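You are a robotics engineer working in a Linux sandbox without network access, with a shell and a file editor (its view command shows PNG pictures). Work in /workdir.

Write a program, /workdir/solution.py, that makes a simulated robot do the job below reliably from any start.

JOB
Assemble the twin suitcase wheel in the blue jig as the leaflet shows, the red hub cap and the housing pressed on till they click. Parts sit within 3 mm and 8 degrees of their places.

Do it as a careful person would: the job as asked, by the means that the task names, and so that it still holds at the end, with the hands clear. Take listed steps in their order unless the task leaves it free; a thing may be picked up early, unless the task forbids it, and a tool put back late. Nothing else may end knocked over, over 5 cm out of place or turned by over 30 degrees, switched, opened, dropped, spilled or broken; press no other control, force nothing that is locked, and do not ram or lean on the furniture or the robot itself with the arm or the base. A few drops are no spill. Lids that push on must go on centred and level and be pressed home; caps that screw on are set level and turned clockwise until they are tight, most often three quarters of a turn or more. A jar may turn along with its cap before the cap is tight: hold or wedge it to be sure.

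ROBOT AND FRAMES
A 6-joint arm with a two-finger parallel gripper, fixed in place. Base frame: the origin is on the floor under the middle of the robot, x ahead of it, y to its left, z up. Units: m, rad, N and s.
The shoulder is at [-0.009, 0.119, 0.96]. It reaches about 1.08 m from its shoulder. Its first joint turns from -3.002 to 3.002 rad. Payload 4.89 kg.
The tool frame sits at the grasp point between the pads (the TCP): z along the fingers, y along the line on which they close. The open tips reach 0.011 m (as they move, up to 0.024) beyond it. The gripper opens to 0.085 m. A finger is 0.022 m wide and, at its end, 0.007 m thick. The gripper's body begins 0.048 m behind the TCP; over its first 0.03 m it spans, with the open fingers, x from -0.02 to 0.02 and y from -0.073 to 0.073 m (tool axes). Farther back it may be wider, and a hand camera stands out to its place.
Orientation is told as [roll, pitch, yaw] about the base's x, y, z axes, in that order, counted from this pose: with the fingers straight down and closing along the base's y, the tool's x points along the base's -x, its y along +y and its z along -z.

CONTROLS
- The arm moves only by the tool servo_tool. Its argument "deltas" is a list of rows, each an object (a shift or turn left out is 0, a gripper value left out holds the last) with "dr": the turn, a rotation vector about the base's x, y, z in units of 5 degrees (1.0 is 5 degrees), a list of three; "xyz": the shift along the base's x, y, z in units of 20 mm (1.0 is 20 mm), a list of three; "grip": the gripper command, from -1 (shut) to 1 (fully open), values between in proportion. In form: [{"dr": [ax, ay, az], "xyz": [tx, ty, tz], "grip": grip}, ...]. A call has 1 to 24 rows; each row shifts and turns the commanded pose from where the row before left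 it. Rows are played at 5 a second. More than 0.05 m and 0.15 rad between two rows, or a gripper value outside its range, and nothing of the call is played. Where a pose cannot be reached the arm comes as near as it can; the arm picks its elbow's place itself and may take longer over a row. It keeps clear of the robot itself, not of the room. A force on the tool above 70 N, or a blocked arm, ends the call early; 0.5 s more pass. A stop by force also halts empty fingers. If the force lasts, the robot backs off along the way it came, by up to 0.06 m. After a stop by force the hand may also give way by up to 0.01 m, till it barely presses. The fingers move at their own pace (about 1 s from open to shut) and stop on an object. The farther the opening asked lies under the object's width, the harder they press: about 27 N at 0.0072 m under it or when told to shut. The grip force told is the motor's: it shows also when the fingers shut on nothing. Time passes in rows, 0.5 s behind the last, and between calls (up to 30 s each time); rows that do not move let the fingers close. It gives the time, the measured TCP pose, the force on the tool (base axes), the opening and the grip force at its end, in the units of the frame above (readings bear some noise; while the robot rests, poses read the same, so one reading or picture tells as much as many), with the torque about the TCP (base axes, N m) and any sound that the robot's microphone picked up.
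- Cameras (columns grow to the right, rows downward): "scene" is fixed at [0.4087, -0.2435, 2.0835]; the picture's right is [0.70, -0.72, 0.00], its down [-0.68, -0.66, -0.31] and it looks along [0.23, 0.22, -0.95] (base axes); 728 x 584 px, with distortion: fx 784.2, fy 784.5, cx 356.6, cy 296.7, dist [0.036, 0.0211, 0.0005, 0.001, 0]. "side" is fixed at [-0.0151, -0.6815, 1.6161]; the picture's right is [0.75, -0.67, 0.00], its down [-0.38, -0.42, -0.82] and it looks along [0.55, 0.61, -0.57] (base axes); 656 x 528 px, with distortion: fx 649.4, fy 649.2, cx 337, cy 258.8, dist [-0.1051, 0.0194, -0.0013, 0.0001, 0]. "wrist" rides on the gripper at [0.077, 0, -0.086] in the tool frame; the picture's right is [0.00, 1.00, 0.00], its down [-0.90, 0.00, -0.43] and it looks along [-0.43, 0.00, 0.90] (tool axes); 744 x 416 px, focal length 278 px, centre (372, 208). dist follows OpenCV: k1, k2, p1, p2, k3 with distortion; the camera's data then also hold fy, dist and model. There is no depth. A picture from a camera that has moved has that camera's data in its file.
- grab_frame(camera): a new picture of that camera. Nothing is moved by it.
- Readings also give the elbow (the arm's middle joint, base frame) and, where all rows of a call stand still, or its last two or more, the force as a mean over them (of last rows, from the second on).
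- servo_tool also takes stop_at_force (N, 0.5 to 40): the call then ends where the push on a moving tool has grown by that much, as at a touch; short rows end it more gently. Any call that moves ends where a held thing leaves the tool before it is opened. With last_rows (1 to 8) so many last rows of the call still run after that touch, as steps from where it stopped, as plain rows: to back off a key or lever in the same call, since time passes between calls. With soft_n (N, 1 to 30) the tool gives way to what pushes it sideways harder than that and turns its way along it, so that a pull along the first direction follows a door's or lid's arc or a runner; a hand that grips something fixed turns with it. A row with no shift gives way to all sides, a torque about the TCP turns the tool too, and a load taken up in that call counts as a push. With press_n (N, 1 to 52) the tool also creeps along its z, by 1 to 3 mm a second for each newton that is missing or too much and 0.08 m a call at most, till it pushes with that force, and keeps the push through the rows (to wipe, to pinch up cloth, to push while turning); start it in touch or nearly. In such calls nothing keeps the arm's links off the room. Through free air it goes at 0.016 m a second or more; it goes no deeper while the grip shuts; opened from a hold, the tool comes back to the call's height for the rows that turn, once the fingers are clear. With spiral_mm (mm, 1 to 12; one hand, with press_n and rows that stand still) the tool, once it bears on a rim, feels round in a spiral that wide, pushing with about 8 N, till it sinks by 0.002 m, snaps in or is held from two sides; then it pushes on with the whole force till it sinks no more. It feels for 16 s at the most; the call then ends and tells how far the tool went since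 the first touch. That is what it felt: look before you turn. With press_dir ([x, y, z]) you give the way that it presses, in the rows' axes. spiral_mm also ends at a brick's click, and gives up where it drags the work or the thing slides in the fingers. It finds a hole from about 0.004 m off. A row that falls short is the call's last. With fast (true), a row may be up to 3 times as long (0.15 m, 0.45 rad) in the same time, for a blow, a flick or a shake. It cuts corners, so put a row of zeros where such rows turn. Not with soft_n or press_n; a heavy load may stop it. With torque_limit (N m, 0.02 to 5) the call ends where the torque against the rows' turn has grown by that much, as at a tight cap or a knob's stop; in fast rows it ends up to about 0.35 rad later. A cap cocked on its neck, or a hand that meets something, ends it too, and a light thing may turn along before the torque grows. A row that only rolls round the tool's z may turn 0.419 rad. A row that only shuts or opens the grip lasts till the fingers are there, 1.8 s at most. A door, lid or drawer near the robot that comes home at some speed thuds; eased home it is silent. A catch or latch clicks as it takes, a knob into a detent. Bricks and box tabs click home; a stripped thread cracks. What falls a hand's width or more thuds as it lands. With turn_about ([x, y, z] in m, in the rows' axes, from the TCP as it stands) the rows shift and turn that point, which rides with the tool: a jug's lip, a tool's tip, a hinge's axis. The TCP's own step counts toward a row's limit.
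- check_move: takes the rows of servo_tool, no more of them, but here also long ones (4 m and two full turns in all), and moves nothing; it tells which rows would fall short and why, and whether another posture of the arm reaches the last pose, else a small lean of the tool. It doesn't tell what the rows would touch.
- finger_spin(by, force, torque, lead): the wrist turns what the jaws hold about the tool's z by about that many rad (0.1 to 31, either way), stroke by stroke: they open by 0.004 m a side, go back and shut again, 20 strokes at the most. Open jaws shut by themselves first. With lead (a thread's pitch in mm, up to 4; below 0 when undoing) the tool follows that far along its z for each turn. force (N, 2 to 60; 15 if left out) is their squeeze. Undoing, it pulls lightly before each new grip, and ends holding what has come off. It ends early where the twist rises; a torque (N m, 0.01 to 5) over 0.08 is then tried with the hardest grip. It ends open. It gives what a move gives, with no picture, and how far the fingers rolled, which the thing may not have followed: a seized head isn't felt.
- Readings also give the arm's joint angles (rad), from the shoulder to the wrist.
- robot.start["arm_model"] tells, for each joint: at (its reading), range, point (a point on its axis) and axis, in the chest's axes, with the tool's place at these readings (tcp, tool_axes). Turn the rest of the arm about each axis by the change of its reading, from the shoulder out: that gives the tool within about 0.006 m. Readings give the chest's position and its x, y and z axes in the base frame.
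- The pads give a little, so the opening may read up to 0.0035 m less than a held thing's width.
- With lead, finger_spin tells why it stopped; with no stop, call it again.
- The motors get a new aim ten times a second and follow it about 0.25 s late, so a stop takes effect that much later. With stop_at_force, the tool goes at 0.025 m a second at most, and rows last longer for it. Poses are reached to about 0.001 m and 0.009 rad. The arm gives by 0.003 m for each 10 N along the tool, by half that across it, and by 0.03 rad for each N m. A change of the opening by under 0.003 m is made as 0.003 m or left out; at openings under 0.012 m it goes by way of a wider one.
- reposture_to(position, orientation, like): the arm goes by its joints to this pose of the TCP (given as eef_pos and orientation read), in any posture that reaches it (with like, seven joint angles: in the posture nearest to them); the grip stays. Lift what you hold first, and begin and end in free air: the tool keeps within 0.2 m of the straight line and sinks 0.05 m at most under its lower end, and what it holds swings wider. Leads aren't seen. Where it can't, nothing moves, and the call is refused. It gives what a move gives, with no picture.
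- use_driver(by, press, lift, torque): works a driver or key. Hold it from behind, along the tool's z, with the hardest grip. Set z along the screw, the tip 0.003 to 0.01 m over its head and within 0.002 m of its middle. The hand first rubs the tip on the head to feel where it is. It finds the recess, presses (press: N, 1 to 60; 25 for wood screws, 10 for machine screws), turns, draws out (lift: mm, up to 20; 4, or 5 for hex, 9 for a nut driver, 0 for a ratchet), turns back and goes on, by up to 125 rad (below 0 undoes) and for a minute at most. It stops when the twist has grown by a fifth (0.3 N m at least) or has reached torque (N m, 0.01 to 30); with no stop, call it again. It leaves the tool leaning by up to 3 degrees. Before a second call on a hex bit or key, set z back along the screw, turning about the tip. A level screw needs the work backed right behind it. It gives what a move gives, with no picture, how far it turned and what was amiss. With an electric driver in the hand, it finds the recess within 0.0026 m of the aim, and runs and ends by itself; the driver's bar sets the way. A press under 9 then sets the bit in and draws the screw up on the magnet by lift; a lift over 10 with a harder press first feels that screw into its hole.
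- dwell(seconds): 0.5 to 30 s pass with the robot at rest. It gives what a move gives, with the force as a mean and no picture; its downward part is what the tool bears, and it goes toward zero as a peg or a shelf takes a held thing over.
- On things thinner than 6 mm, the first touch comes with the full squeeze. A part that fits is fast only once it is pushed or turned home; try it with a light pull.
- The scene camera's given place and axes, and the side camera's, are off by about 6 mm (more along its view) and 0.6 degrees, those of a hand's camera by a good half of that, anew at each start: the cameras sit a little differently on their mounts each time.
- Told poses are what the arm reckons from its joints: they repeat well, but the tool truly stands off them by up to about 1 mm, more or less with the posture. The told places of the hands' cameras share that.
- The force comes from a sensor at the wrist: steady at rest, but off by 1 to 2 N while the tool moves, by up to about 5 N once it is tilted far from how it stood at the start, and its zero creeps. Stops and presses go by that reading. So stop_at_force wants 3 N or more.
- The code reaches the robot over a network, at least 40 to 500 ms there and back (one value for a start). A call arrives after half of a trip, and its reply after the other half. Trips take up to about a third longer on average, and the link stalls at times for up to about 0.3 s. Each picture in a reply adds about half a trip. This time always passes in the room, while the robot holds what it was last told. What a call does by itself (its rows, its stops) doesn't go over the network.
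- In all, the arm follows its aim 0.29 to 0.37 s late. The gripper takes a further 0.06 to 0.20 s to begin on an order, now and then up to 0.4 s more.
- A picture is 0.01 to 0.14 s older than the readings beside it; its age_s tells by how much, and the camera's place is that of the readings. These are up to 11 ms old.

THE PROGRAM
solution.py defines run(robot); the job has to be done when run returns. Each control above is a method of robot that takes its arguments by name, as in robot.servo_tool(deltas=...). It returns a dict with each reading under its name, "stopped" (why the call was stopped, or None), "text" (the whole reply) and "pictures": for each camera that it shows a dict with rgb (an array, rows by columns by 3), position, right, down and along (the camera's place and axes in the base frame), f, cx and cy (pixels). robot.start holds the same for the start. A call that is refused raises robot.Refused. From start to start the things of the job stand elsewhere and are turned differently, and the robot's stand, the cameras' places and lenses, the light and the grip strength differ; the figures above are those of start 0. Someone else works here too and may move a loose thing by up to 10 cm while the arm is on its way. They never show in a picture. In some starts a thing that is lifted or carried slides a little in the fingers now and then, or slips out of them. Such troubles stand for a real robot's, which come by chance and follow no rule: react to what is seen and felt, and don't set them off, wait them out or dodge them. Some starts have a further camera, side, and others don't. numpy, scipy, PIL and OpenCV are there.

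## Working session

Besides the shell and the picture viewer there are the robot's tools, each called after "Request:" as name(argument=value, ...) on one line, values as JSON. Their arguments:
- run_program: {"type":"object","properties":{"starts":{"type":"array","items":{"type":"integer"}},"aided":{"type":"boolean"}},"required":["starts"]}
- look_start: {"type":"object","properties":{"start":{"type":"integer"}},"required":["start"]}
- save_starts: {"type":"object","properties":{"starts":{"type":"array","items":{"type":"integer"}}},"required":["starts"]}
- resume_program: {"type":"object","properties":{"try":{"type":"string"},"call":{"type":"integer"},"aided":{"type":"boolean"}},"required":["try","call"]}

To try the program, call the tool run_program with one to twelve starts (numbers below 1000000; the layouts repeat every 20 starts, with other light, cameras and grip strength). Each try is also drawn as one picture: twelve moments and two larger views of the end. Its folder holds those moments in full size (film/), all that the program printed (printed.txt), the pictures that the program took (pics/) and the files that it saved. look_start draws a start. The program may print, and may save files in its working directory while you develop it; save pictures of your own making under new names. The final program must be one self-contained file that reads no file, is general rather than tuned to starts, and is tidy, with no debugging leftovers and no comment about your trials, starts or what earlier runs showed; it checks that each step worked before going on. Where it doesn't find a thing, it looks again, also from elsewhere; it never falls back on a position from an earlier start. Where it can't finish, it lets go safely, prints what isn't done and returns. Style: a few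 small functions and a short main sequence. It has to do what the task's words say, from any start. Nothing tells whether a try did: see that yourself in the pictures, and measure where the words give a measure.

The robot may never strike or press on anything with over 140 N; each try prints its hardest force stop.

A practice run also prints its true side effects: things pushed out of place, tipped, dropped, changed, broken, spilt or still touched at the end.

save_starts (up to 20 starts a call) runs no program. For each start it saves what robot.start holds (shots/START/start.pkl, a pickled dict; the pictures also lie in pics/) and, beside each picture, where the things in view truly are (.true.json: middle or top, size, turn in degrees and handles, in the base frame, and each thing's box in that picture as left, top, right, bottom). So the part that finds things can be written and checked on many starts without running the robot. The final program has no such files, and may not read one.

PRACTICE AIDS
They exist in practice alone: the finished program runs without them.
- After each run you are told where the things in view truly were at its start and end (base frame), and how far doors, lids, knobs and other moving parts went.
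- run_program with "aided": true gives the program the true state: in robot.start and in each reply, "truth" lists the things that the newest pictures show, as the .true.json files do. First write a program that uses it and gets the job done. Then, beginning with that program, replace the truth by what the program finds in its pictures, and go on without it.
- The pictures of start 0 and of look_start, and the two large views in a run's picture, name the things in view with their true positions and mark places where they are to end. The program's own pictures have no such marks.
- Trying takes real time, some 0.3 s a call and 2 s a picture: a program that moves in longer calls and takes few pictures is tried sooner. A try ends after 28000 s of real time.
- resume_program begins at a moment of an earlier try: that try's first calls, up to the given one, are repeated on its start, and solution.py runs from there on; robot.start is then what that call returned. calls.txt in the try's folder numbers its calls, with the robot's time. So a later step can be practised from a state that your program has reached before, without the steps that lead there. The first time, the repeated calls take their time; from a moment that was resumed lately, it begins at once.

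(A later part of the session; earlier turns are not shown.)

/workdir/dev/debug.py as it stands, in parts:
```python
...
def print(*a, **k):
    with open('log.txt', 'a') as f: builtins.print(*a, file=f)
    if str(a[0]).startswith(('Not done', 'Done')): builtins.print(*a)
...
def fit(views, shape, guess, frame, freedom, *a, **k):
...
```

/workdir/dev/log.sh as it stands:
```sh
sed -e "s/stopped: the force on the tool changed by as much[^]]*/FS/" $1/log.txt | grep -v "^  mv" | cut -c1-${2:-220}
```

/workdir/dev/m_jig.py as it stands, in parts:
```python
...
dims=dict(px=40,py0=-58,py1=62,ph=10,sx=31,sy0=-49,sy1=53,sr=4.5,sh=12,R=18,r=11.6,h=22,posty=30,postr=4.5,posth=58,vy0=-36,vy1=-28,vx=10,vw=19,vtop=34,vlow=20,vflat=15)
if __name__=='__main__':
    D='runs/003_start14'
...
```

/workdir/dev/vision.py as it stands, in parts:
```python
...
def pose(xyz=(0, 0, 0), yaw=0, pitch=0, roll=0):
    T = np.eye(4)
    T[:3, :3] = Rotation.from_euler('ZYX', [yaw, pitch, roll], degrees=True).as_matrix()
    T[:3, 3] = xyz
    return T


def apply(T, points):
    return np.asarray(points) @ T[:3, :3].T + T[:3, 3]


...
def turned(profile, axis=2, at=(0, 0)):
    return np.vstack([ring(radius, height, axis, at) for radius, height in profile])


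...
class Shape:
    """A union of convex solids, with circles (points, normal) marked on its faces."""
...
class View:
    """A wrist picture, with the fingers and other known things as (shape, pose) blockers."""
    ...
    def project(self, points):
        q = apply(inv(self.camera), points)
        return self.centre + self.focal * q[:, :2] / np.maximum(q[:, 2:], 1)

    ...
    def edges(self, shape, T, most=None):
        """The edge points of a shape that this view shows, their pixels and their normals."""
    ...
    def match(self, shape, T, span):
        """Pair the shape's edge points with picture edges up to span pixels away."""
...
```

Request:
run_program(starts=[42,43,44,45], aided=true)

```text
start 42: the program ran to its end; ended at 342 s after 232 calls; force stops 0; side effects: none; picture: runs/011_start42/film.png
truly, at the start (base frame, m): axle pin middle [0.569, 0.015, 0.766], turned 17.0 degrees; suitcase wheel middle [0.883, 0.072, 0.746], turned 0.0 degrees; suitcase wheel middle [0.636, 0.228, 0.746], turned 5.0 degrees; wheel fork middle [0.832, -0.087, 0.768], turned -6.0 degrees; thrust bearing middle [0.752, -0.073, 0.763], turned -6.0 degrees; hub cap middle [0.905, -0.065, 0.746], turned 28.0 degrees; wheel housing middle [0.633, -0.036, 0.76], turned -17.0 degrees
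truly, at the end (base frame, m): axle pin middle [0.77, 0.11, 0.782], turned -64.0 degrees; suitcase wheel middle [0.77, 0.11, 0.768], turned -87.0 degrees; suitcase wheel middle [0.77, 0.11, 0.794], turned -84.0 degrees; wheel fork middle [0.778, 0.083, 0.781], turned 0.0 degrees; thrust bearing middle [0.752, -0.073, 0.763], turned -6.0 degrees; hub cap middle [0.77, 0.11, 0.807], turned -51.0 degrees; wheel housing middle [0.633, -0.036, 0.76], turned -17.0 degrees; roll of webbing middle [0.64, 0.555, 0.75], turned -90.0 degrees; packet of rings middle [0.765, 0.55, 0.75], turned 4.0 degrees; white card box inner wall middle [0.735, 0.689, 0.741], turned to -0.0 degrees (shut 90.0, open 0.0); white card box wall top middle [0.735, 0.717, 0.741], turned to -0.0 degrees (shut 90.0, open 0.0); white card box left front ear middle [0.618, 0.746, 0.741], turned to -0.0 degrees (shut 90.0, open 0.0); white card box front wall middle [0.735, 0.746, 0.741], turned to -0.0 degrees (shut 90.0, open 0.0)
truly, parts that move: white card box inner wall turns from 90 (shut) to 0 (open) degrees: -0 at the start, -0 to -0 on the way, -0 at the end; stapler arm turns from 0 (shut) to 9 (open) degrees: -0 at the start, -0 to -0 on the way, -0 at the end; white card box wall top turns from 90 (shut) to 0 (open) degrees: -0 at the start, -0 to -0 on the way, -0 at the end; white card box left front ear turns from 90 (shut) to 0 (open) degrees: -0 at the start, -0 to -0 on the way, -0 at the end; white card box front wall turns from 90 (shut) to 0 (open) degrees: -0 at the start, -0 to -0 on the way, -0 at the end
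Not done: the hub cap was not found

start 43: the program ran to its end; ended at 141 s after 100 calls; force stops 0; side effects: none; picture: runs/011_start43/film.png
truly, at the start (base frame, m): axle pin middle [0.495, 0.05, 0.766], turned 99.0 degrees; suitcase wheel middle [0.599, 0.246, 0.746], turned 8.0 degrees; suitcase wheel middle [0.8, 0.266, 0.746], turned -143.0 degrees; wheel fork middle [0.799, -0.132, 0.768], turned 14.0 degrees; thrust bearing middle [0.719, -0.148, 0.763], turned 14.0 degrees; hub cap middle [0.819, 0.0, 0.746], turned 30.0 degrees; wheel housing middle [0.573, -0.009, 0.76], turned 12.0 degrees; roll of webbing middle [0.59, 0.505, 0.75], turned -90.0 degrees; fork rest middle [0.757, -0.138, 0.751], turned -76.0 degrees; packet of rings middle [0.715, 0.5, 0.75], turned 4.0 degrees; leaflet middle [0.986, 0.027, 0.873], turned -92.0 degrees
truly, at the end (base frame, m): axle pin middle [0.592, 0.084, 0.748], turned 43.0 degrees; suitcase wheel middle [0.599, 0.246, 0.746], turned 8.0 degrees; suitcase wheel middle [0.8, 0.266, 0.746], turned -143.0 degrees; wheel fork middle [0.799, -0.132, 0.768], turned 14.0 degrees; thrust bearing middle [0.719, -0.148, 0.763], turned 14.0 degrees; hub cap middle [0.819, 0.0, 0.746], turned 30.0 degrees; wheel housing middle [0.573, -0.009, 0.76], turned 12.0 degrees; roll of webbing middle [0.59, 0.505, 0.75], turned -90.0 degrees; packet of rings middle [0.715, 0.5, 0.75], turned 4.0 degrees; white card box inner wall middle [0.685, 0.639, 0.741], turned to -0.0 degrees (shut 90.0, open 0.0); white card box wall top middle [0.685, 0.667, 0.741], turned to -0.0 degrees (shut 90.0, open 0.0); white card box left front ear middle [0.568, 0.696, 0.741], turned to -0.0 degrees (shut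 90.0, open 0.0); white card box front wall middle [0.685, 0.696, 0.741], turned to -0.0 degrees (shut 90.0, open 0.0)
truly, parts that move: white card box inner wall turns from 90 (shut) to 0 (open) degrees: -0 at the start, -0 to -0 on the way, -0 at the end; white card box wall top turns from 90 (shut) to 0 (open) degrees: -0 at the start, -0 to -0 on the way, -0 at the end; stapler arm turns from 0 (shut) to 9 (open) degrees: -0 at the start, -0 to -0 on the way, -0 at the end; white card box front wall turns from 90 (shut) to 0 (open) degrees: -0 at the start, -0 to -0 on the way, -0 at the end; white card box right front ear turns from 90 (shut) to 0 (open) degrees: -0 at the start, -0 to -0 on the way, -0 at the end; white card box left front ear turns from 90 (shut) to 0 (open) degrees: -0 at the start, -0 to -0 on the way, -0 at the end
Not done: the axle pin was not found

start 44: the program ran to its end; ended at 383 s after 244 calls; force stops 0; side effects: none; picture: runs/011_start44/film.png
truly, at the start (base frame, m): axle pin middle [0.612, -0.022, 0.766], turned -154.0 degrees; suitcase wheel middle [0.83, -0.046, 0.746], turned -28.0 degrees; suitcase wheel middle [0.771, 0.193, 0.746], turned -134.0 degrees; wheel fork middle [0.774, -0.174, 0.768], turned 0.0 degrees; thrust bearing middle [0.692, -0.169, 0.763], turned 0.0 degrees; hub cap middle [0.835, 0.036, 0.746], turned 44.0 degrees; wheel housing middle [0.717, -0.264, 0.76], turned -16.0 degrees
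truly, at the end (base frame, m): axle pin middle [0.72, 0.011, 0.782], turned 117.0 degrees; suitcase wheel middle [0.72, 0.011, 0.794], turned -107.0 degrees; suitcase wheel middle [0.72, 0.011, 0.768], turned 133.0 degrees; wheel fork middle [0.728, -0.016, 0.781], turned 0.0 degrees; thrust bearing middle [0.731, -0.032, 0.781], turned 0.0 degrees; hub cap middle [0.72, 0.011, 0.807], turned -52.0 degrees; wheel housing middle [0.731, -0.053, 0.781], turned 0.0 degrees; fork rest middle [0.733, -0.169, 0.751], turned -90.0 degrees; leaflet middle [1.016, -0.066, 0.873], turned -90.0 degrees
truly, parts that move: white card box inner wall turns from 90 (shut) to 0 (open) degrees: -0 at the start, -0 to -0 on the way, -0 at the end; white card box wall top turns from 90 (shut) to 0 (open) degrees: -0 at the start, -0 to -0 on the way, -0 at the end; stapler arm turns from 0 (shut) to 9 (open) degrees: -0 at the start, -0 to -0 on the way, -0 at the end; white card box front wall turns from 90 (shut) to 0 (open) degrees: -0 at the start, -0 to -0 on the way, -0 at the end

start 45: the program ran to its end; ended at 400 s after 252 calls; force stops 0; side effects: none; picture: runs/011_start45/film.png
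truly, at the start (base frame, m): axle pin middle [0.691, 0.291, 0.766], turned -128.0 degrees; suitcase wheel middle [0.565, 0.298, 0.746], turned -19.0 degrees; suitcase wheel middle [0.837, 0.225, 0.746], turned 158.0 degrees; wheel fork middle [0.765, -0.037, 0.768], turned 11.0 degrees; thrust bearing middle [0.684, -0.047, 0.763], turned 11.0 degrees; hub cap middle [0.772, 0.052, 0.746], turned 160.0 degrees; wheel housing middle [0.556, 0.098, 0.76], turned 28.0 degrees; fork rest middle [0.724, -0.04, 0.751], turned -79.0 degrees
truly, at the end (base frame, m): axle pin middle [0.72, 0.16, 0.782], turned 148.0 degrees; suitcase wheel middle [0.72, 0.161, 0.769], turned -110.0 degrees; suitcase wheel middle [0.72, 0.16, 0.794], turned 70.0 degrees; wheel fork middle [0.728, 0.134, 0.781], turned 0.0 degrees; thrust bearing middle [0.731, 0.118, 0.781], turned 0.0 degrees; hub cap middle [0.72, 0.16, 0.807], turned 106.0 degrees; wheel housing middle [0.731, 0.097, 0.781], turned 0.0 degrees; fork rest middle [0.724, -0.04, 0.751], turned -79.0 degrees; leaflet middle [1.034, 0.222, 0.873], turned -82.0 degrees
truly, parts that move: white card box inner wall turns from 90 (shut) to 0 (open) degrees: -0 at the start, -0 to -0 on the way, -0 at the end; stapler arm turns from 0 (shut) to 9 (open) degrees: -0 at the start, -0 to -0 on the way, -0 at the end
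```

```bash
cd /workdir; sh dev/log.sh runs/011_start42 200 | grep -v "do pick\|do do_step\|do run\|^SEE" | sed 's/ true yaw.tilt//'; echo; grep -B3 "left the tool" runs/011_start43/log.txt | cut -c1-200; for n in 44 45; do echo; grep "seated\|press_home.*{\|short\|heard" runs/011_start$n/log.txt | sed 's/ true yaw.tilt//' | cut -c1-250; done
```

```text
FIT find_jig v10 jig q=0.87 c=[770.1 110.1 741.5] ypr=[ 0.4  0.  -0.1] moved=[-1.3  0.2  1.5][-0.1  0.   0.4]  [-0.8 -0.1  0.5] [0.08, 0.22, -0.2]
FIT locate v12 axle pin q=0.91 c=[570.   14.9 766.7] ypr=[90. -0. -0.] moved=[-0.4 -0.9 -0.8][ 0. -0.  0.] err=[ 1.  -0.1  0.7]=17.0/0
FIT in_hand v13 axle pin q=0.92 c=[569.8  15.5 852.7] ypr=[90.   0.  -0.1] moved=[-0.  0. -0.][ 0. -0. -0.] err=[0.8 0.5 0.7]=17.0/0
FIT in_hand v13 axle pin q=0.90 c=[569.7  15.5 852.9] ypr=[90.   0.2 -0.2] moved=[ 0.1  0.1 -0.2][ 0.2 -0.1  0. ] err=[0.7 0.5 0.9]=17.0/0
FIT in_hand v14 axle pin q=0.96 c=[770.1 110.1 794.9] ypr=[ 0.7  0.1 -0. ] moved=[0.4 0.1 0. ][ 0. -0.  0.] err=[ 0.1 -0.9  0.9]=-73.0/0
FIT in_hand v14 axle pin q=0.94 c=[770.2 110.2 795. ] ypr=[ 0.8  0.2 -0.1] moved=[ 0.5  0.1 -0.1][ 0.1 -0.1 -0. ] err=[ 0.2 -0.8  1. ]=-73.0/0
  do put_on {'stop_at_force': 6} t=88.0 p=[770.5 109.9 809.5] a=[-89.9   0.1  -0.2] F=[-1.4, -0.2, 4.9] w=8.0 
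short -0.9
  do put_on {'grip': 22} t=89.9 p=[770.6 109.9 809.5] a=[-89.9   0.1  -0.2] F=[0.0, 0.2, 0.1] w=21.6 
FIT seated v15 axle pin q=0.90 c=[770.3 110.4 783.1] ypr=[ 0.4  0.1 -0.2] moved=[ 0.1  0.2 -0.4][-0.2  0.1  0. ] err=[0.3 0.4 1.1]=-73.0/0
FIT locate v17 wheel q=0.97 c=[882.9  72.  747.7] ypr=[90. -0. -0.] moved=[-0.5 -1.  -0.3][ 0. -0. -0.] err=[-0.1  0.   1.7]=0.0/0
FIT in_hand v18 wheel q=0.89 c=[883.   71.7 832.7] ypr=[90. -0. -0.] moved=[ 0.   0.1 -0.1][-0. -0. -0.] err=[-0.  -0.3  0.7]=0.0/0
FIT in_hand v18 wheel q=0.89 c=[882.8  71.7 833.1] ypr=[90.  -0.   0.1] moved=[ 0.2  0.1 -0.5][-0.   0.1  0. ] err=[-0.2 -0.3  1.1]=0.0/0
FIT in_hand v19 wheel q=0.83 c=[769.8 110.1 822.4] ypr=[ 0.6 -0.1 -0.2] moved=[ 0.  -0.  -0.1][-0. -0.  0.] err=[-0.2  0.1  1.4]=-90.0/0
FIT in_hand v19 wheel q=0.84 c=[769.8 110.4 822.9] ypr=[ 0.7 -0.2 -0.1] moved=[ 0.3 -0.  -0.6][-0.1  0.1 -0.1] err=[-0.2  0.4  1.9]=-90.0/0
  do put_on {'stop_at_force': 6} t=132.7 p=[770.6 110.3 790.9] a=[-89.5  -0.1  -0.4] F=[0.2, 0.0, 0.0] w=49.1 
  do put_on {'stop_at_force': 6} t=134.4 p=[770.9 110.1 786.3] a=[-89.5  -0.1  -0.4] F=[0.0, -0.2, 0.3] w=49.1 ["stopped in row 4: the force on the tool changed by as much as was asked; the commanded 
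short -0.2
  do put_on {'grip': 64} t=135.8 p=[770.9 110.2 786.3] a=[-89.5  -0.1  -0.4] F=[0.1, -0.2, -0.2] w=63.1 
FIT seated v20 wheel q=0.90 c=[769.8 110.1 770.6] ypr=[ 0.4  0.4 -0.1] moved=[-0.3  0.   0.6][-0.1  0.4 -0.1] err=[-1.2  0.1  2.6]=-90.0/0
FIT locate v22 fork q=0.77 c=[832.1 -86.1 770. ] ypr=[-5.5 -0.  -0. ] moved=[0.8 0.1 0.5][-0.  -0.  -5.5] err=[0.1 0.9 2. ]=-6.0/90
FIT in_hand v23 fork q=0.62 c=[831.7 -86.3 842.1] ypr=[-6.  0. -0.] moved=[-0.2 -0.1  0.1][ 0.  -0.   0.5] err=[-0.3  0.7  2.1]=-6.0/90
FIT in_hand v23 fork q=0.71 c=[831.6 -86.9 841.1] ypr=[-6.1 -0.  -0. ] moved=[-0.8 -0.3  1.1][-0.  -0.   0.5] err=[-0.4  0.1  1.1]=-6.0/90
FIT in_hand v24 fork q=0.76 c=[778.6  83.2 821.7] ypr=[ 0.4  0.  -0. ] moved=[-0.4  0.   0.1][ 0. -0.  0.] err=[-0.4  0.2  1.7]=0.0/90
FIT in_hand v24 fork q=0.76 c=[778.5  82.9 821.3] ypr=[ 0.5  0.  -0.5] moved=[-0.6  0.   0.4][ 0.  -0.5 -0.1] err=[-0.5 -0.1  1.3]=0.0/90
  do put_on {'stop_at_force': 6} t=177.3 p=[781.1  74.9 802.8] a=[-89.1  -0.1  -0.1] F=[-0.4, 0.0, 0.4] w=32.1 ["stopped in row 21: the force on the tool changed by as much as was asked; the commanded
short 0.8
  do put_on {'grip': 46} t=178.5 p=[781.1  74.9 802.8] a=[-89.1  -0.1  -0.1] F=[0.0, 0.2, 0.4] w=45.6 
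FIT seated v25 fork q=0.76 c=[778.4  84.2 782. ] ypr=[ 0.6  0.2 -0.4] moved=[ 0.   0.5 -0.6][-0.3  0.1  0.2] err=[0.4 0.2 1. ]=0.0/90
FIT locate v28 wheel q=0.98 c=[636.5 227.9 748.1] ypr=[90. -0. -0.] moved=[-0.4  0.5  0.1][ 0. -0. -0.] err=[ 0.5 -0.1  2.1]=5.0/0
FIT in_hand v29 wheel q=0.83 c=[636.4 227.9 833.5] ypr=[90.1 -0.   0. ] moved=[-0.3  0.1 -0. ][-0.   0.  -0.1] err=[ 0.4 -0.1  1.5]=5.0/0
FIT in_hand v29 wheel q=0.81 c=[636.3 227.9 833.6] ypr=[90.1 -0.1  0.3] moved=[-0.2  0.1 -0.2][-0.1  0.3 -0.1] err=[ 0.3 -0.1  1.6]=5.0/0
FIT in_hand v30 wheel q=0.81 c=[769.7 110.9 822.2] ypr=[ 0.1  0.1 -0.1] moved=[ 0.3 -0.4 -0. ][-0.  -0.   0.1] err=[-0.3 -0.1  1.2]=-85.0/0
FIT in_hand v30 wheel q=0.80 c=[769.7 111.  822.4] ypr=[0.2 0.1 0.1] moved=[ 0.5 -0.4 -0.2][-0.1  0.2  0. ] err=[-0.3  0.   1.4]=-85.0/0
  do put_on {'stop_at_force': 6} t=221.6 p=[770.5 109.3 811.6] a=[-89.4  -0.2  -0.2] F=[0.5, 0.6, 0.3] w=49.6 ["stopped in row 16: the force on the tool changed by as much as was asked; the commanded 
short 0.3
  do put_on {'grip': 64} t=223.0 p=[770.5 109.3 811.6] a=[-89.4  -0.2  -0.2] F=[0.0, 0.2, -0.4] w=63.6 
FIT seated v31 wheel q=0.88 c=[769.9 109.9 795.4] ypr=[ 0.3  0.3 -0.5] moved=[-0.2 -0.2  0.4][-0.4  0.2 -0.1] err=[-0.1 -0.1  1.4]=-85.0/0
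FIT locate v33 hub cap q=0.98 c=[905.8 -64.5 746.9] ypr=[90. -0.  0.] moved=[-0.7 -0.4 -0.1][ 0.  0. -0.] err=[0.8 0.5 0.9]=28.0/0
FIT in_hand v34 hub cap q=0.84 c=[904.7 -64.9 832.2] ypr=[90.  0.  0.] moved=[0.3 0.1 0. ][0. 0. 0.] err=[-0.3  0.1  1.2]=28.0/0
FIT in_hand v34 hub cap q=0.92 c=[901.3 -64.9 835.6] ypr=[ 90.1   0.1 -28.9] moved=[ 7.9  0.1 -2.5][ -0.  -28.9  -0. ] err=[-3.7  0.1  4.6]=28.0/0
FIT in_hand v35 hub cap q=0.78 c=[770.3 110.1 821.4] ypr=[ 0.6  0.1 -0.2] moved=[-0.1 -0.3  0. ][-0.  0. -0.] err=[0.3 0.1 1.4]=-61.0/0
FIT in_hand v35 hub cap q=0.85 c=[770.2 114.3 825.7] ypr=[  0.7   0.2 -28.1] moved=[ 8.2 -0.4 -3.7][  0.  -27.8   0.1] err=[0.2 4.3 5.7]=-61.0/0
  do put_on {'stop_at_force': 6} t=258.3 p=[771.2 109.6 829.5] a=[-89.5  -0.1  -0.4] F=[0.1, -0.2, 1.1] w=22.0 ["stopped in row 8: the force on the tool changed by as much as was asked; the commanded 
short 0.5
  do put_on {'grip': 36} t=259.7 p=[771.2 109.6 829.5] a=[-89.5  -0.1  -0.4] F=[0.2, 0.0, 0.1] w=36.0 
  do press_home {'grip': 0} t=262.5 p=[770.3 109.5 851.4] a=[-89.5  -0.1  -0.4] F=[0.0, 0.4, -0.7] w=0.0 
  do press_home {'stop_at_force': 4} t=267.6 p=[770.2 109.9 837.3] a=[-89.5  -0.1   0.1] F=[0.2, 0.1, 0.7] w=0.0 ["stopped in row 6: the force on the tool changed by as much as was asked; the commande
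  do press_home {'press_n': 15, 'press_dir': [np.float64(-0.0005979203334408209), np.float64(-0.001102212118841213), np.float64(-0.9999992138095508)]} t=270.0 p=[770.5 109.8 836.3] a=[-89.5  -0.2   0.
  do press_home {'press_n': 27, 'press_dir': [np.float64(-0.0005979203334408209), np.float64(-0.001102212118841213), np.float64(-0.9999992138095508)]} t=272.4 p=[771.5 110.1 835.5] a=[-89.5  -0.2   0.
FIT seated v36 hub cap q=0.23 c=[770.2 109.4 806.1] ypr=[0.4 0.  0. ] moved=[ 0.  -0.7 -2.3][ 0.1 -0.  -0. ] err=[12.2 12.4 -1.9]=-47.0/21
  do travel  t=336.8 p=[ 828.2  401.2 1030.6] a=[-0.1 -0.3  0.1] F=[0.8, -0.7, -0.2] w=14.0 ['out of reach, approached as far as the arm can: row 12 (row 12: joint 3 at its end (1 is at the shoulder);
Not done: the hub cap was not found

  mv rise  t=73.9 p=[495.5  50.5 878.1] a=[0.2 0.2 0.1] F=[-0.2, -0.3, -1.4] w=8.0 
FIT in_hand v13 axle pin q=0.62 c=[495.2  50.8 852.1] ypr=[90.   0.  -0.1] moved=[-0.2  0.2  0. ][ 0.  -0.1  0. ] err=[0.2 0.8 1.1] true yaw/tilt=99.0/0
FIT in_hand v13 axle pin q=0.76 c=[494.6  50.7 853.2] ypr=[90.   0.  -1.5] moved=[ 0.7  0.1 -1.1][ 0.  -1.5  0. ] err=[-0.4  0.7  2.2] true yaw/tilt=99.0/0
  do travel  t=78.2 p=[661.9  56.  878.8] a=[-66.4   1.3  -0.1] F=[0.0, -0.5, -0.4] w=0.0 ['heard: thud', 'stopped in row 10: the held thing left the tool; the commanded pose is now the measured one']

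short -0.4
FIT seated v15 axle pin q=0.95 c=[720.4  10.5 783.9] ypr=[-0.  -0.3 -0. ] moved=[-0.2  0.3  0.5][-0.  -0.2  0. ] err=[ 0.4 -0.5  1.9]=116.0/0
short -0.0
FIT seated v20 wheel q=0.89 c=[720.5  10.2 771. ] ypr=[-0.   0.3  0. ] moved=[-0.2  0.   1.1][-0.   0.3  0. ] err=[-0.5  0.2  3. ]=136.0/0
short -0.0
FIT seated v25 fork q=0.75 c=[729.2 -16.3 781.6] ypr=[-0.2 -0.5 -0.3] moved=[ 0.7  0.1 -1. ][-0.3 -0.4 -0.2] err=[1.2 0.7 0.6]=0.0/90
short 0.2
FIT seated v31 wheel q=0.69 c=[720.2   9.4 795.2] ypr=[-0.   1.8 -0.8] moved=[-0.4 -0.7  0.4][-0.9  1.8  0. ] err=[ 0.2 -0.6  1.2]=-117.0/0
short 7.8
  do press_home {'grip': 0} t=268.9 p=[720.   -2.3 851.2] a=[-90.2  28.5  -0.2] F=[-1.2, -1.1, -0.1] w=0.0 
  do press_home {'stop_at_force': 4} t=274.6 p=[721.3  10.2 837.4] a=[-90.   -0.1   0. ] F=[-0.5, 0.8, 1.7] w=0.0 ["stopped in row 5: the force on the tool changed by as much as was asked; the commanded pose now lies on the row's line, as far along a
  do press_home {'press_n': 15, 'press_dir': [np.float64(0.000922338333715519), np.float64(0.0005913321813285175), np.float64(-0.9999993998089446)]} t=277.0 p=[721.7  10.3 836.6] a=[-90.    0.2   0.3] F=[-0.6, -0.5, 15.3] w=0.0 
  do press_home {'press_n': 27, 'press_dir': [np.float64(0.000922338333715519), np.float64(0.0005913321813285175), np.float64(-0.9999993998089446)]} t=279.4 p=[722.1  10.3 835.3] a=[-90.    0.2   0.5] F=[-2.3, 1.5, 27.1] w=0.0 ['heard: snap']
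FIT seated v36 hub cap q=0.80 c=[720.7  10.  808.6] ypr=[-0.  -0.1 -0. ] moved=[ 0.1 -0.1  0.2][-0.1 -0.  -0. ] err=[0.7 0.  1.6]=-50.0/0
short -0.0
FIT seated v41 thrust bearing q=0.82 c=[731.6 -31.3 781.9] ypr=[ 0.6 -0.  -0.4] moved=[-0.   0.5 -0.4][-0.4  0.   0.7] err=[ 0.6 -0.3  0.9]=0.0/90
  do put_on {'stop_at_force': 6} t=371.3 p=[731.1 -52.1 795.9] a=[-90.2   1.7   0.2] F=[-0.5, -0.9, 0.4] w=45.2 ['heard: snap', "stopped in row 14: the force on the tool changed by as much as was asked; the commanded pose now lies on the row's line, 
short 0.1
FIT seated v46 housing q=0.80 c=[731.4 -52.4 782.5] ypr=[ 0.5 -0.7  0.6] moved=[-0.4 -0.   0.4][ 0.6 -0.6  0.5] err=[0.4 0.6 1.5]=0.0/91

short 0.0
FIT seated v15 axle pin q=0.78 c=[719.5 159.6 783.7] ypr=[-0.1 -0.2  0.2] moved=[-0.5  0.2  0.4][ 0.2 -0.2  0. ] err=[-0.5 -0.4  1.7]=142.0/0
short -0.2
FIT seated v20 wheel q=0.91 c=[719.3 160.  770.6] ypr=[-0.1  0.4 -0.3] moved=[-0.8  0.5  0.9][-0.3  0.4 -0.1] err=[-0.7 -1.   2.6]=-109.0/0
short -0.0
FIT seated v25 fork q=0.70 c=[728.7 133.3 781.3] ypr=[-0.1  0.3 -0.1] moved=[ 0.6  0.3 -0.9][-0.1  0.3  0. ] err=[0.7 0.3 0.3]=0.0/90
short 0.2
FIT seated v31 wheel q=0.75 c=[719.2 159.8 794.9] ypr=[-0.1  1.5 -0.8] moved=[-0.9  0.3  0.2][-0.8  1.5 -0. ] err=[-0.8 -0.2  0.9]=68.0/0
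short 0.7
  do press_home {'grip': 0} t=278.7 p=[719.9 159.5 850.9] a=[-89.8  -0.2  -0.1] F=[0.6, -0.4, 0.0] w=0.0 
  do press_home {'stop_at_force': 4} t=287.0 p=[720.1 159.4 837.3] a=[-89.8  -0.2  -0.1] F=[0.4, -0.1, 1.1] w=0.0 ["stopped in row 5: the force on the tool changed by as much as was asked; the commanded pose now lies on the row's line, as far along a
  do press_home {'press_n': 15, 'press_dir': [np.float64(-0.0006641491609247248), np.float64(-0.00010768283777786458), np.float64(-0.9999997736551236)]} t=289.5 p=[721.3 159.5 836.6] a=[-89.8   0.2   0. ] F=[-1.3, -0.6, 16.7] w=0.0 
  do press_home {'press_n': 27, 'press_dir': [np.float64(-0.0006641491609247248), np.float64(-0.00010768283777786458), np.float64(-0.9999997736551236)]} t=291.9 p=[721.4 159.2 835.4] a=[-89.8   0.3   0.2] F=[-3.0, -0.7, 27.8] w=0.0 ['heard: snap']
FIT seated v36 hub cap q=0.41 c=[720.3 159.8 811.2] ypr=[-0.1  0.1 -0. ] moved=[0.1 0.2 3. ][-0.  0.  0.] err=[14.3 13.8  3.2]=116.0/24
short -0.5
FIT seated v41 thrust bearing q=0.84 c=[731.2 118.2 782. ] ypr=[ 0.2  0.  -0.3] moved=[ 0.2  0.7 -0.2][-0.3  0.   0.3] err=[ 0.2 -0.8  1. ]=0.0/90
  do put_on {'stop_at_force': 6} t=387.8 p=[730.8  96.5 794.7] a=[-90.3   1.6   0.1] F=[1.1, -0.9, 0.5] w=45.7 ['heard: snap', "stopped in row 13: the force on the tool changed by as much as was asked; the commanded pose now lies on the row's line, a
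short 0.2
FIT seated v46 housing q=0.79 c=[730.6  96.8 782.4] ypr=[ 0.1 -0.1  0.5] moved=[-0.5 -0.2  0.3][ 0.5 -0.2  0.2] err=[-0.4 -0.2  1.4]=0.0/91
```

```bash
cd /workdir; cat > dev/ov.py <<'E'
"""ov.py RUN n[,n..] [half_w half_h scale cx cy] : crops with the fits drawn on a copy below"""
import sys, pickle, cv2, numpy as np, glob
sys.path.insert(0,'/workdir/dev')
from vision import *
import vision
TH={t.name:t for t in vars(vision).values() if isinstance(t,Thing)}
def load(run,n):
    pic,tool,w,table,mount,bl,truth=pickle.load(open(f'{run}/v{n:03d}.pkl','rb'))
    v=View(pic,tool,w,table,mount,[(TH[k].shape,T) for k,T in bl]); v.truth=truth; v.width=w; v.n=n; return v
def crop(v,items,c,hw,hh,sc):
    im=cv2.resize(np.ascontiguousarray(v.rgb[...,::-1]),None,fx=sc,fy=sc,interpolation=cv2.INTER_CUBIC)
    for k,(sh,T) in enumerate(items):
        for u,w in (v.edges(sh,T)[1]+0.5)*sc-0.5: cv2.circle(im,(int(round(u)),int(round(w))),0 if sc<4 else 1,[(0,255,0),(255,0,255),(0,255,255)][k%3],-1)
    im=np.pad(im,((hh*sc,)*2,(hw*sc,)*2,(0,0))); u,w=int(c[0]*sc),int(c[1]*sc)
    return im[w:w+2*hh*sc,u:u+2*hw*sc][::-1,::-1].copy()
if __name__=='__main__':
    cols=[]; hw,hh,sc=map(int,sys.argv[2:5]) if len(sys.argv)>2 else (70,60,3)
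    for spec in sys.argv[1].split(','):
        r,n=spec.split(':'); n=int(n); run=sorted(glob.glob(f'/workdir/runs/*{r}'))[-1]; v=load(run,n)
        fits=[(TH[k].shape,T) for _,m,k,T,q in pickle.load(open(run+'/fits.pkl','rb')) if m==n]
        c=v.project(apply(fits[0][1],[fits[0][0].points.mean(0)]))[0] if fits else v.centre
        a=crop(v,[],c,hw,hh,sc); cv2.putText(a,spec,(3,14),0,0.5,(0,255,255),1)
        cols.append(np.vstack([a,crop(v,fits,c,hw,hh,sc)]) if fits or len(sys.argv)<6 else a)
    cv2.imwrite('/workdir/view/a.png',np.hstack(cols))
E
python dev/ov.py start42:34,start42:35,start42:36,start44:35,start45:36 50 50 3; grep -A3 "'press_n': 27" runs/011_start42/log.txt | sed 's/.press_dir.*} //' | cut -c1-200; grep "in_hand.*cap" runs/011_start4[45]/log.txt | cut -c20-200
```

```text
  do press_home {'press_n': 27, t=272.4 p=[771.5 110.1 835.5] a=[-89.5  -0.2   0.6] F=[-3.8, 0.0, 27.6] w=0.0 ['heard: snap']
  mv press_home  t=273.8 p=[769.6 110.  836. ] a=[-90.    0.   -0.3] F=[1.2, -0.4, 6.0] w=0.0 
  mv travel  t=277.2 p=[755.8  91.6 837.3] a=[ -0.5 -15.   -0.4] F=[-1.5, 2.9, 9.9] w=0.0 
FIT seated v36 hub cap q=0.23 c=[770.2 109.4 806.1] ypr=[0.4 0.  0. ] moved=[ 0.  -0.7 -2.3][ 0.1 -0.  -0. ] err=[12.2 12.4 -1.9] true yaw/tilt=-47.0/21
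g.txt:FIT in_hand v34 hub cap q=0.70 c=[835.2  36.7 832. ] ypr=[90.  0. -0.] moved=[-0.   0.1  0. ][ 0. -0.  0.] err=[ 1.2 -0.3  1. ] true yaw/tilt=44.0/0
g.txt:FIT in_hand v34 hub cap q=0.84 c=[831.5  36.7 835.9] ypr=[ 90.    0.  -28.2] moved=[ 7.9  0.  -3.3][ -0.  -28.2  -0. ] err=[-2.5 -0.3  4.9] true yaw/tilt=44.0/0
g.txt:FIT in_hand v35 hub cap q=0.88 c=[720.6  11.2 822.1] ypr=[-0.1 -0.  -0.3] moved=[1.2 0.3 0. ][-0. -0. -0.] err=[0.6 1.2 6.1] true yaw/tilt=-42.0/28
g.txt:FIT in_hand v35 hub cap q=0.84 c=[720.6  11.3 821.7] ypr=[-0.2  0.   0.7] moved=[1.  0.3 0.4][-0.   1.   0.1] err=[0.6 1.3 5.7] true yaw/tilt=-42.0/28
g.txt:FIT in_hand v34 hub cap q=0.91 c=[771.5  52.1 832. ] ypr=[60. -0.  0.] moved=[0.3 0.1 0. ][-0.  0.  0.] err=[-0.5  0.1  1. ] true yaw/tilt=160.0/0
g.txt:FIT in_hand v34 hub cap q=0.96 c=[769.1  53.6 834.8] ypr=[ 60.1   0.1 -28.7] moved=[ 7.3  0.2 -1.9][  0.  -28.7  -0. ] err=[-2.9  1.6  3.8] true yaw/tilt=160.0/0
g.txt:FIT in_hand v35 hub cap q=0.83 c=[720.2 159.1 821.2] ypr=[-0.3 -0.  -0. ] moved=[-0.5  0.3  0. ][-0.  0.  0.] err=[ 0.2 -0.9  1.2] true yaw/tilt=100.0/0
g.txt:FIT in_hand v35 hub cap q=0.86 c=[720.3 163.1 825.4] ypr=[ -0.3   0.  -27.9] moved=[ 7.6  0.4 -3.5][  0.  -27.9   0.1] err=[0.3 3.1 5.4] true yaw/tilt=100.0/0
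```

View /workdir/view/a.png

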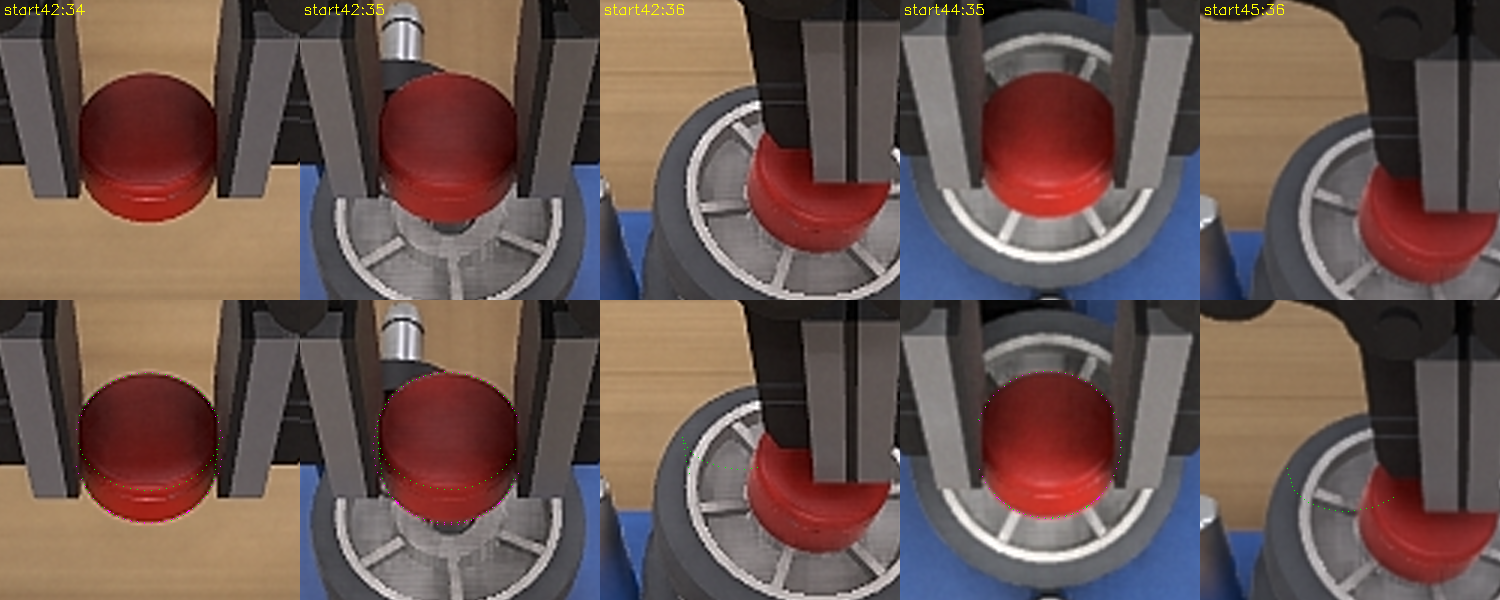

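```bash
cd /workdir; cat > /tmp/cap.py <<'E'
import sys; sys.path.insert(0,'dev')
from ov import *
import itertools
np.set_printoptions(precision=2,suppress=True,linewidth=200)
data=[]
for r in ('011_start42','011_start44','011_start45'):
    run='runs/'+r; F=pickle.load(open(run+'/fits.pkl','rb'))
    who,n,_,T,q=[f for f in F if f[2]=='hub cap' and f[0]=='locate'][0]
    vs=[load(run,n-1),load(run,n)]
    h=[f for f in F if f[2]=='hub cap' and f[0]=='in_hand'][0]
    data.append((vs,T,load(run,h[1]),h[3]))
def resid(sh,vs,T):
    out=[]
    for v in vs:
        P,uv,n,w=v.match(sh,T,1.5); out.append(np.c_[((v.project(apply(T,P))-uv)*n).sum(1),w])
    o=np.vstack(out); return np.sqrt((o[:,1]*np.minimum(o[:,0]**2,1)).sum()/o[:,1].sum())
res=[]
for r,h1,dr,h2 in itertools.product((10.6,10.75,10.9),(7,8,9),(0.7,1.5,2.5),(9.5,10.2,11)):
    sh=Shape([turned([(r,0),(r,h1),(r-dr,h2)])]); sh.sharp[:]=sh.points[:,2]<0.01
    sh.sharp&=(abs(sh.tangents[:,2])<0.1)
    e=[];z=[]
    for vs,T,vh,Th in data:
        T2,_,q=fit(vs,sh,T,pose(T[:3,3]),(2,2,.1,0,0,0),(2,1.5)); T3,_,q3=fit([vh],sh,Th,pose(Th[:3,3]),(2,2,.1,0,0,0),(2,1.5))
        e+=[resid(sh,vs,T2),resid(sh,[vh],T3)]
    res.append((np.mean(e),r,h1,dr,h2))
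for x in sorted(res)[:8]: print(np.array(x))
E
python /tmp/cap.py
```

```text
[ 0.28 10.75  9.    0.7  10.2 ]
[ 0.28 10.75  9.    0.7   9.5 ]
[ 0.28 10.75  9.    1.5   9.5 ]
[ 0.28 10.75  9.    1.5  10.2 ]
[ 0.28 10.75  9.    2.5   9.5 ]
[ 0.28 10.75  9.    2.5  10.2 ]
[ 0.28 10.75  9.    2.5  11.  ]
[ 0.28 10.75  9.    1.5  11.  ]
```

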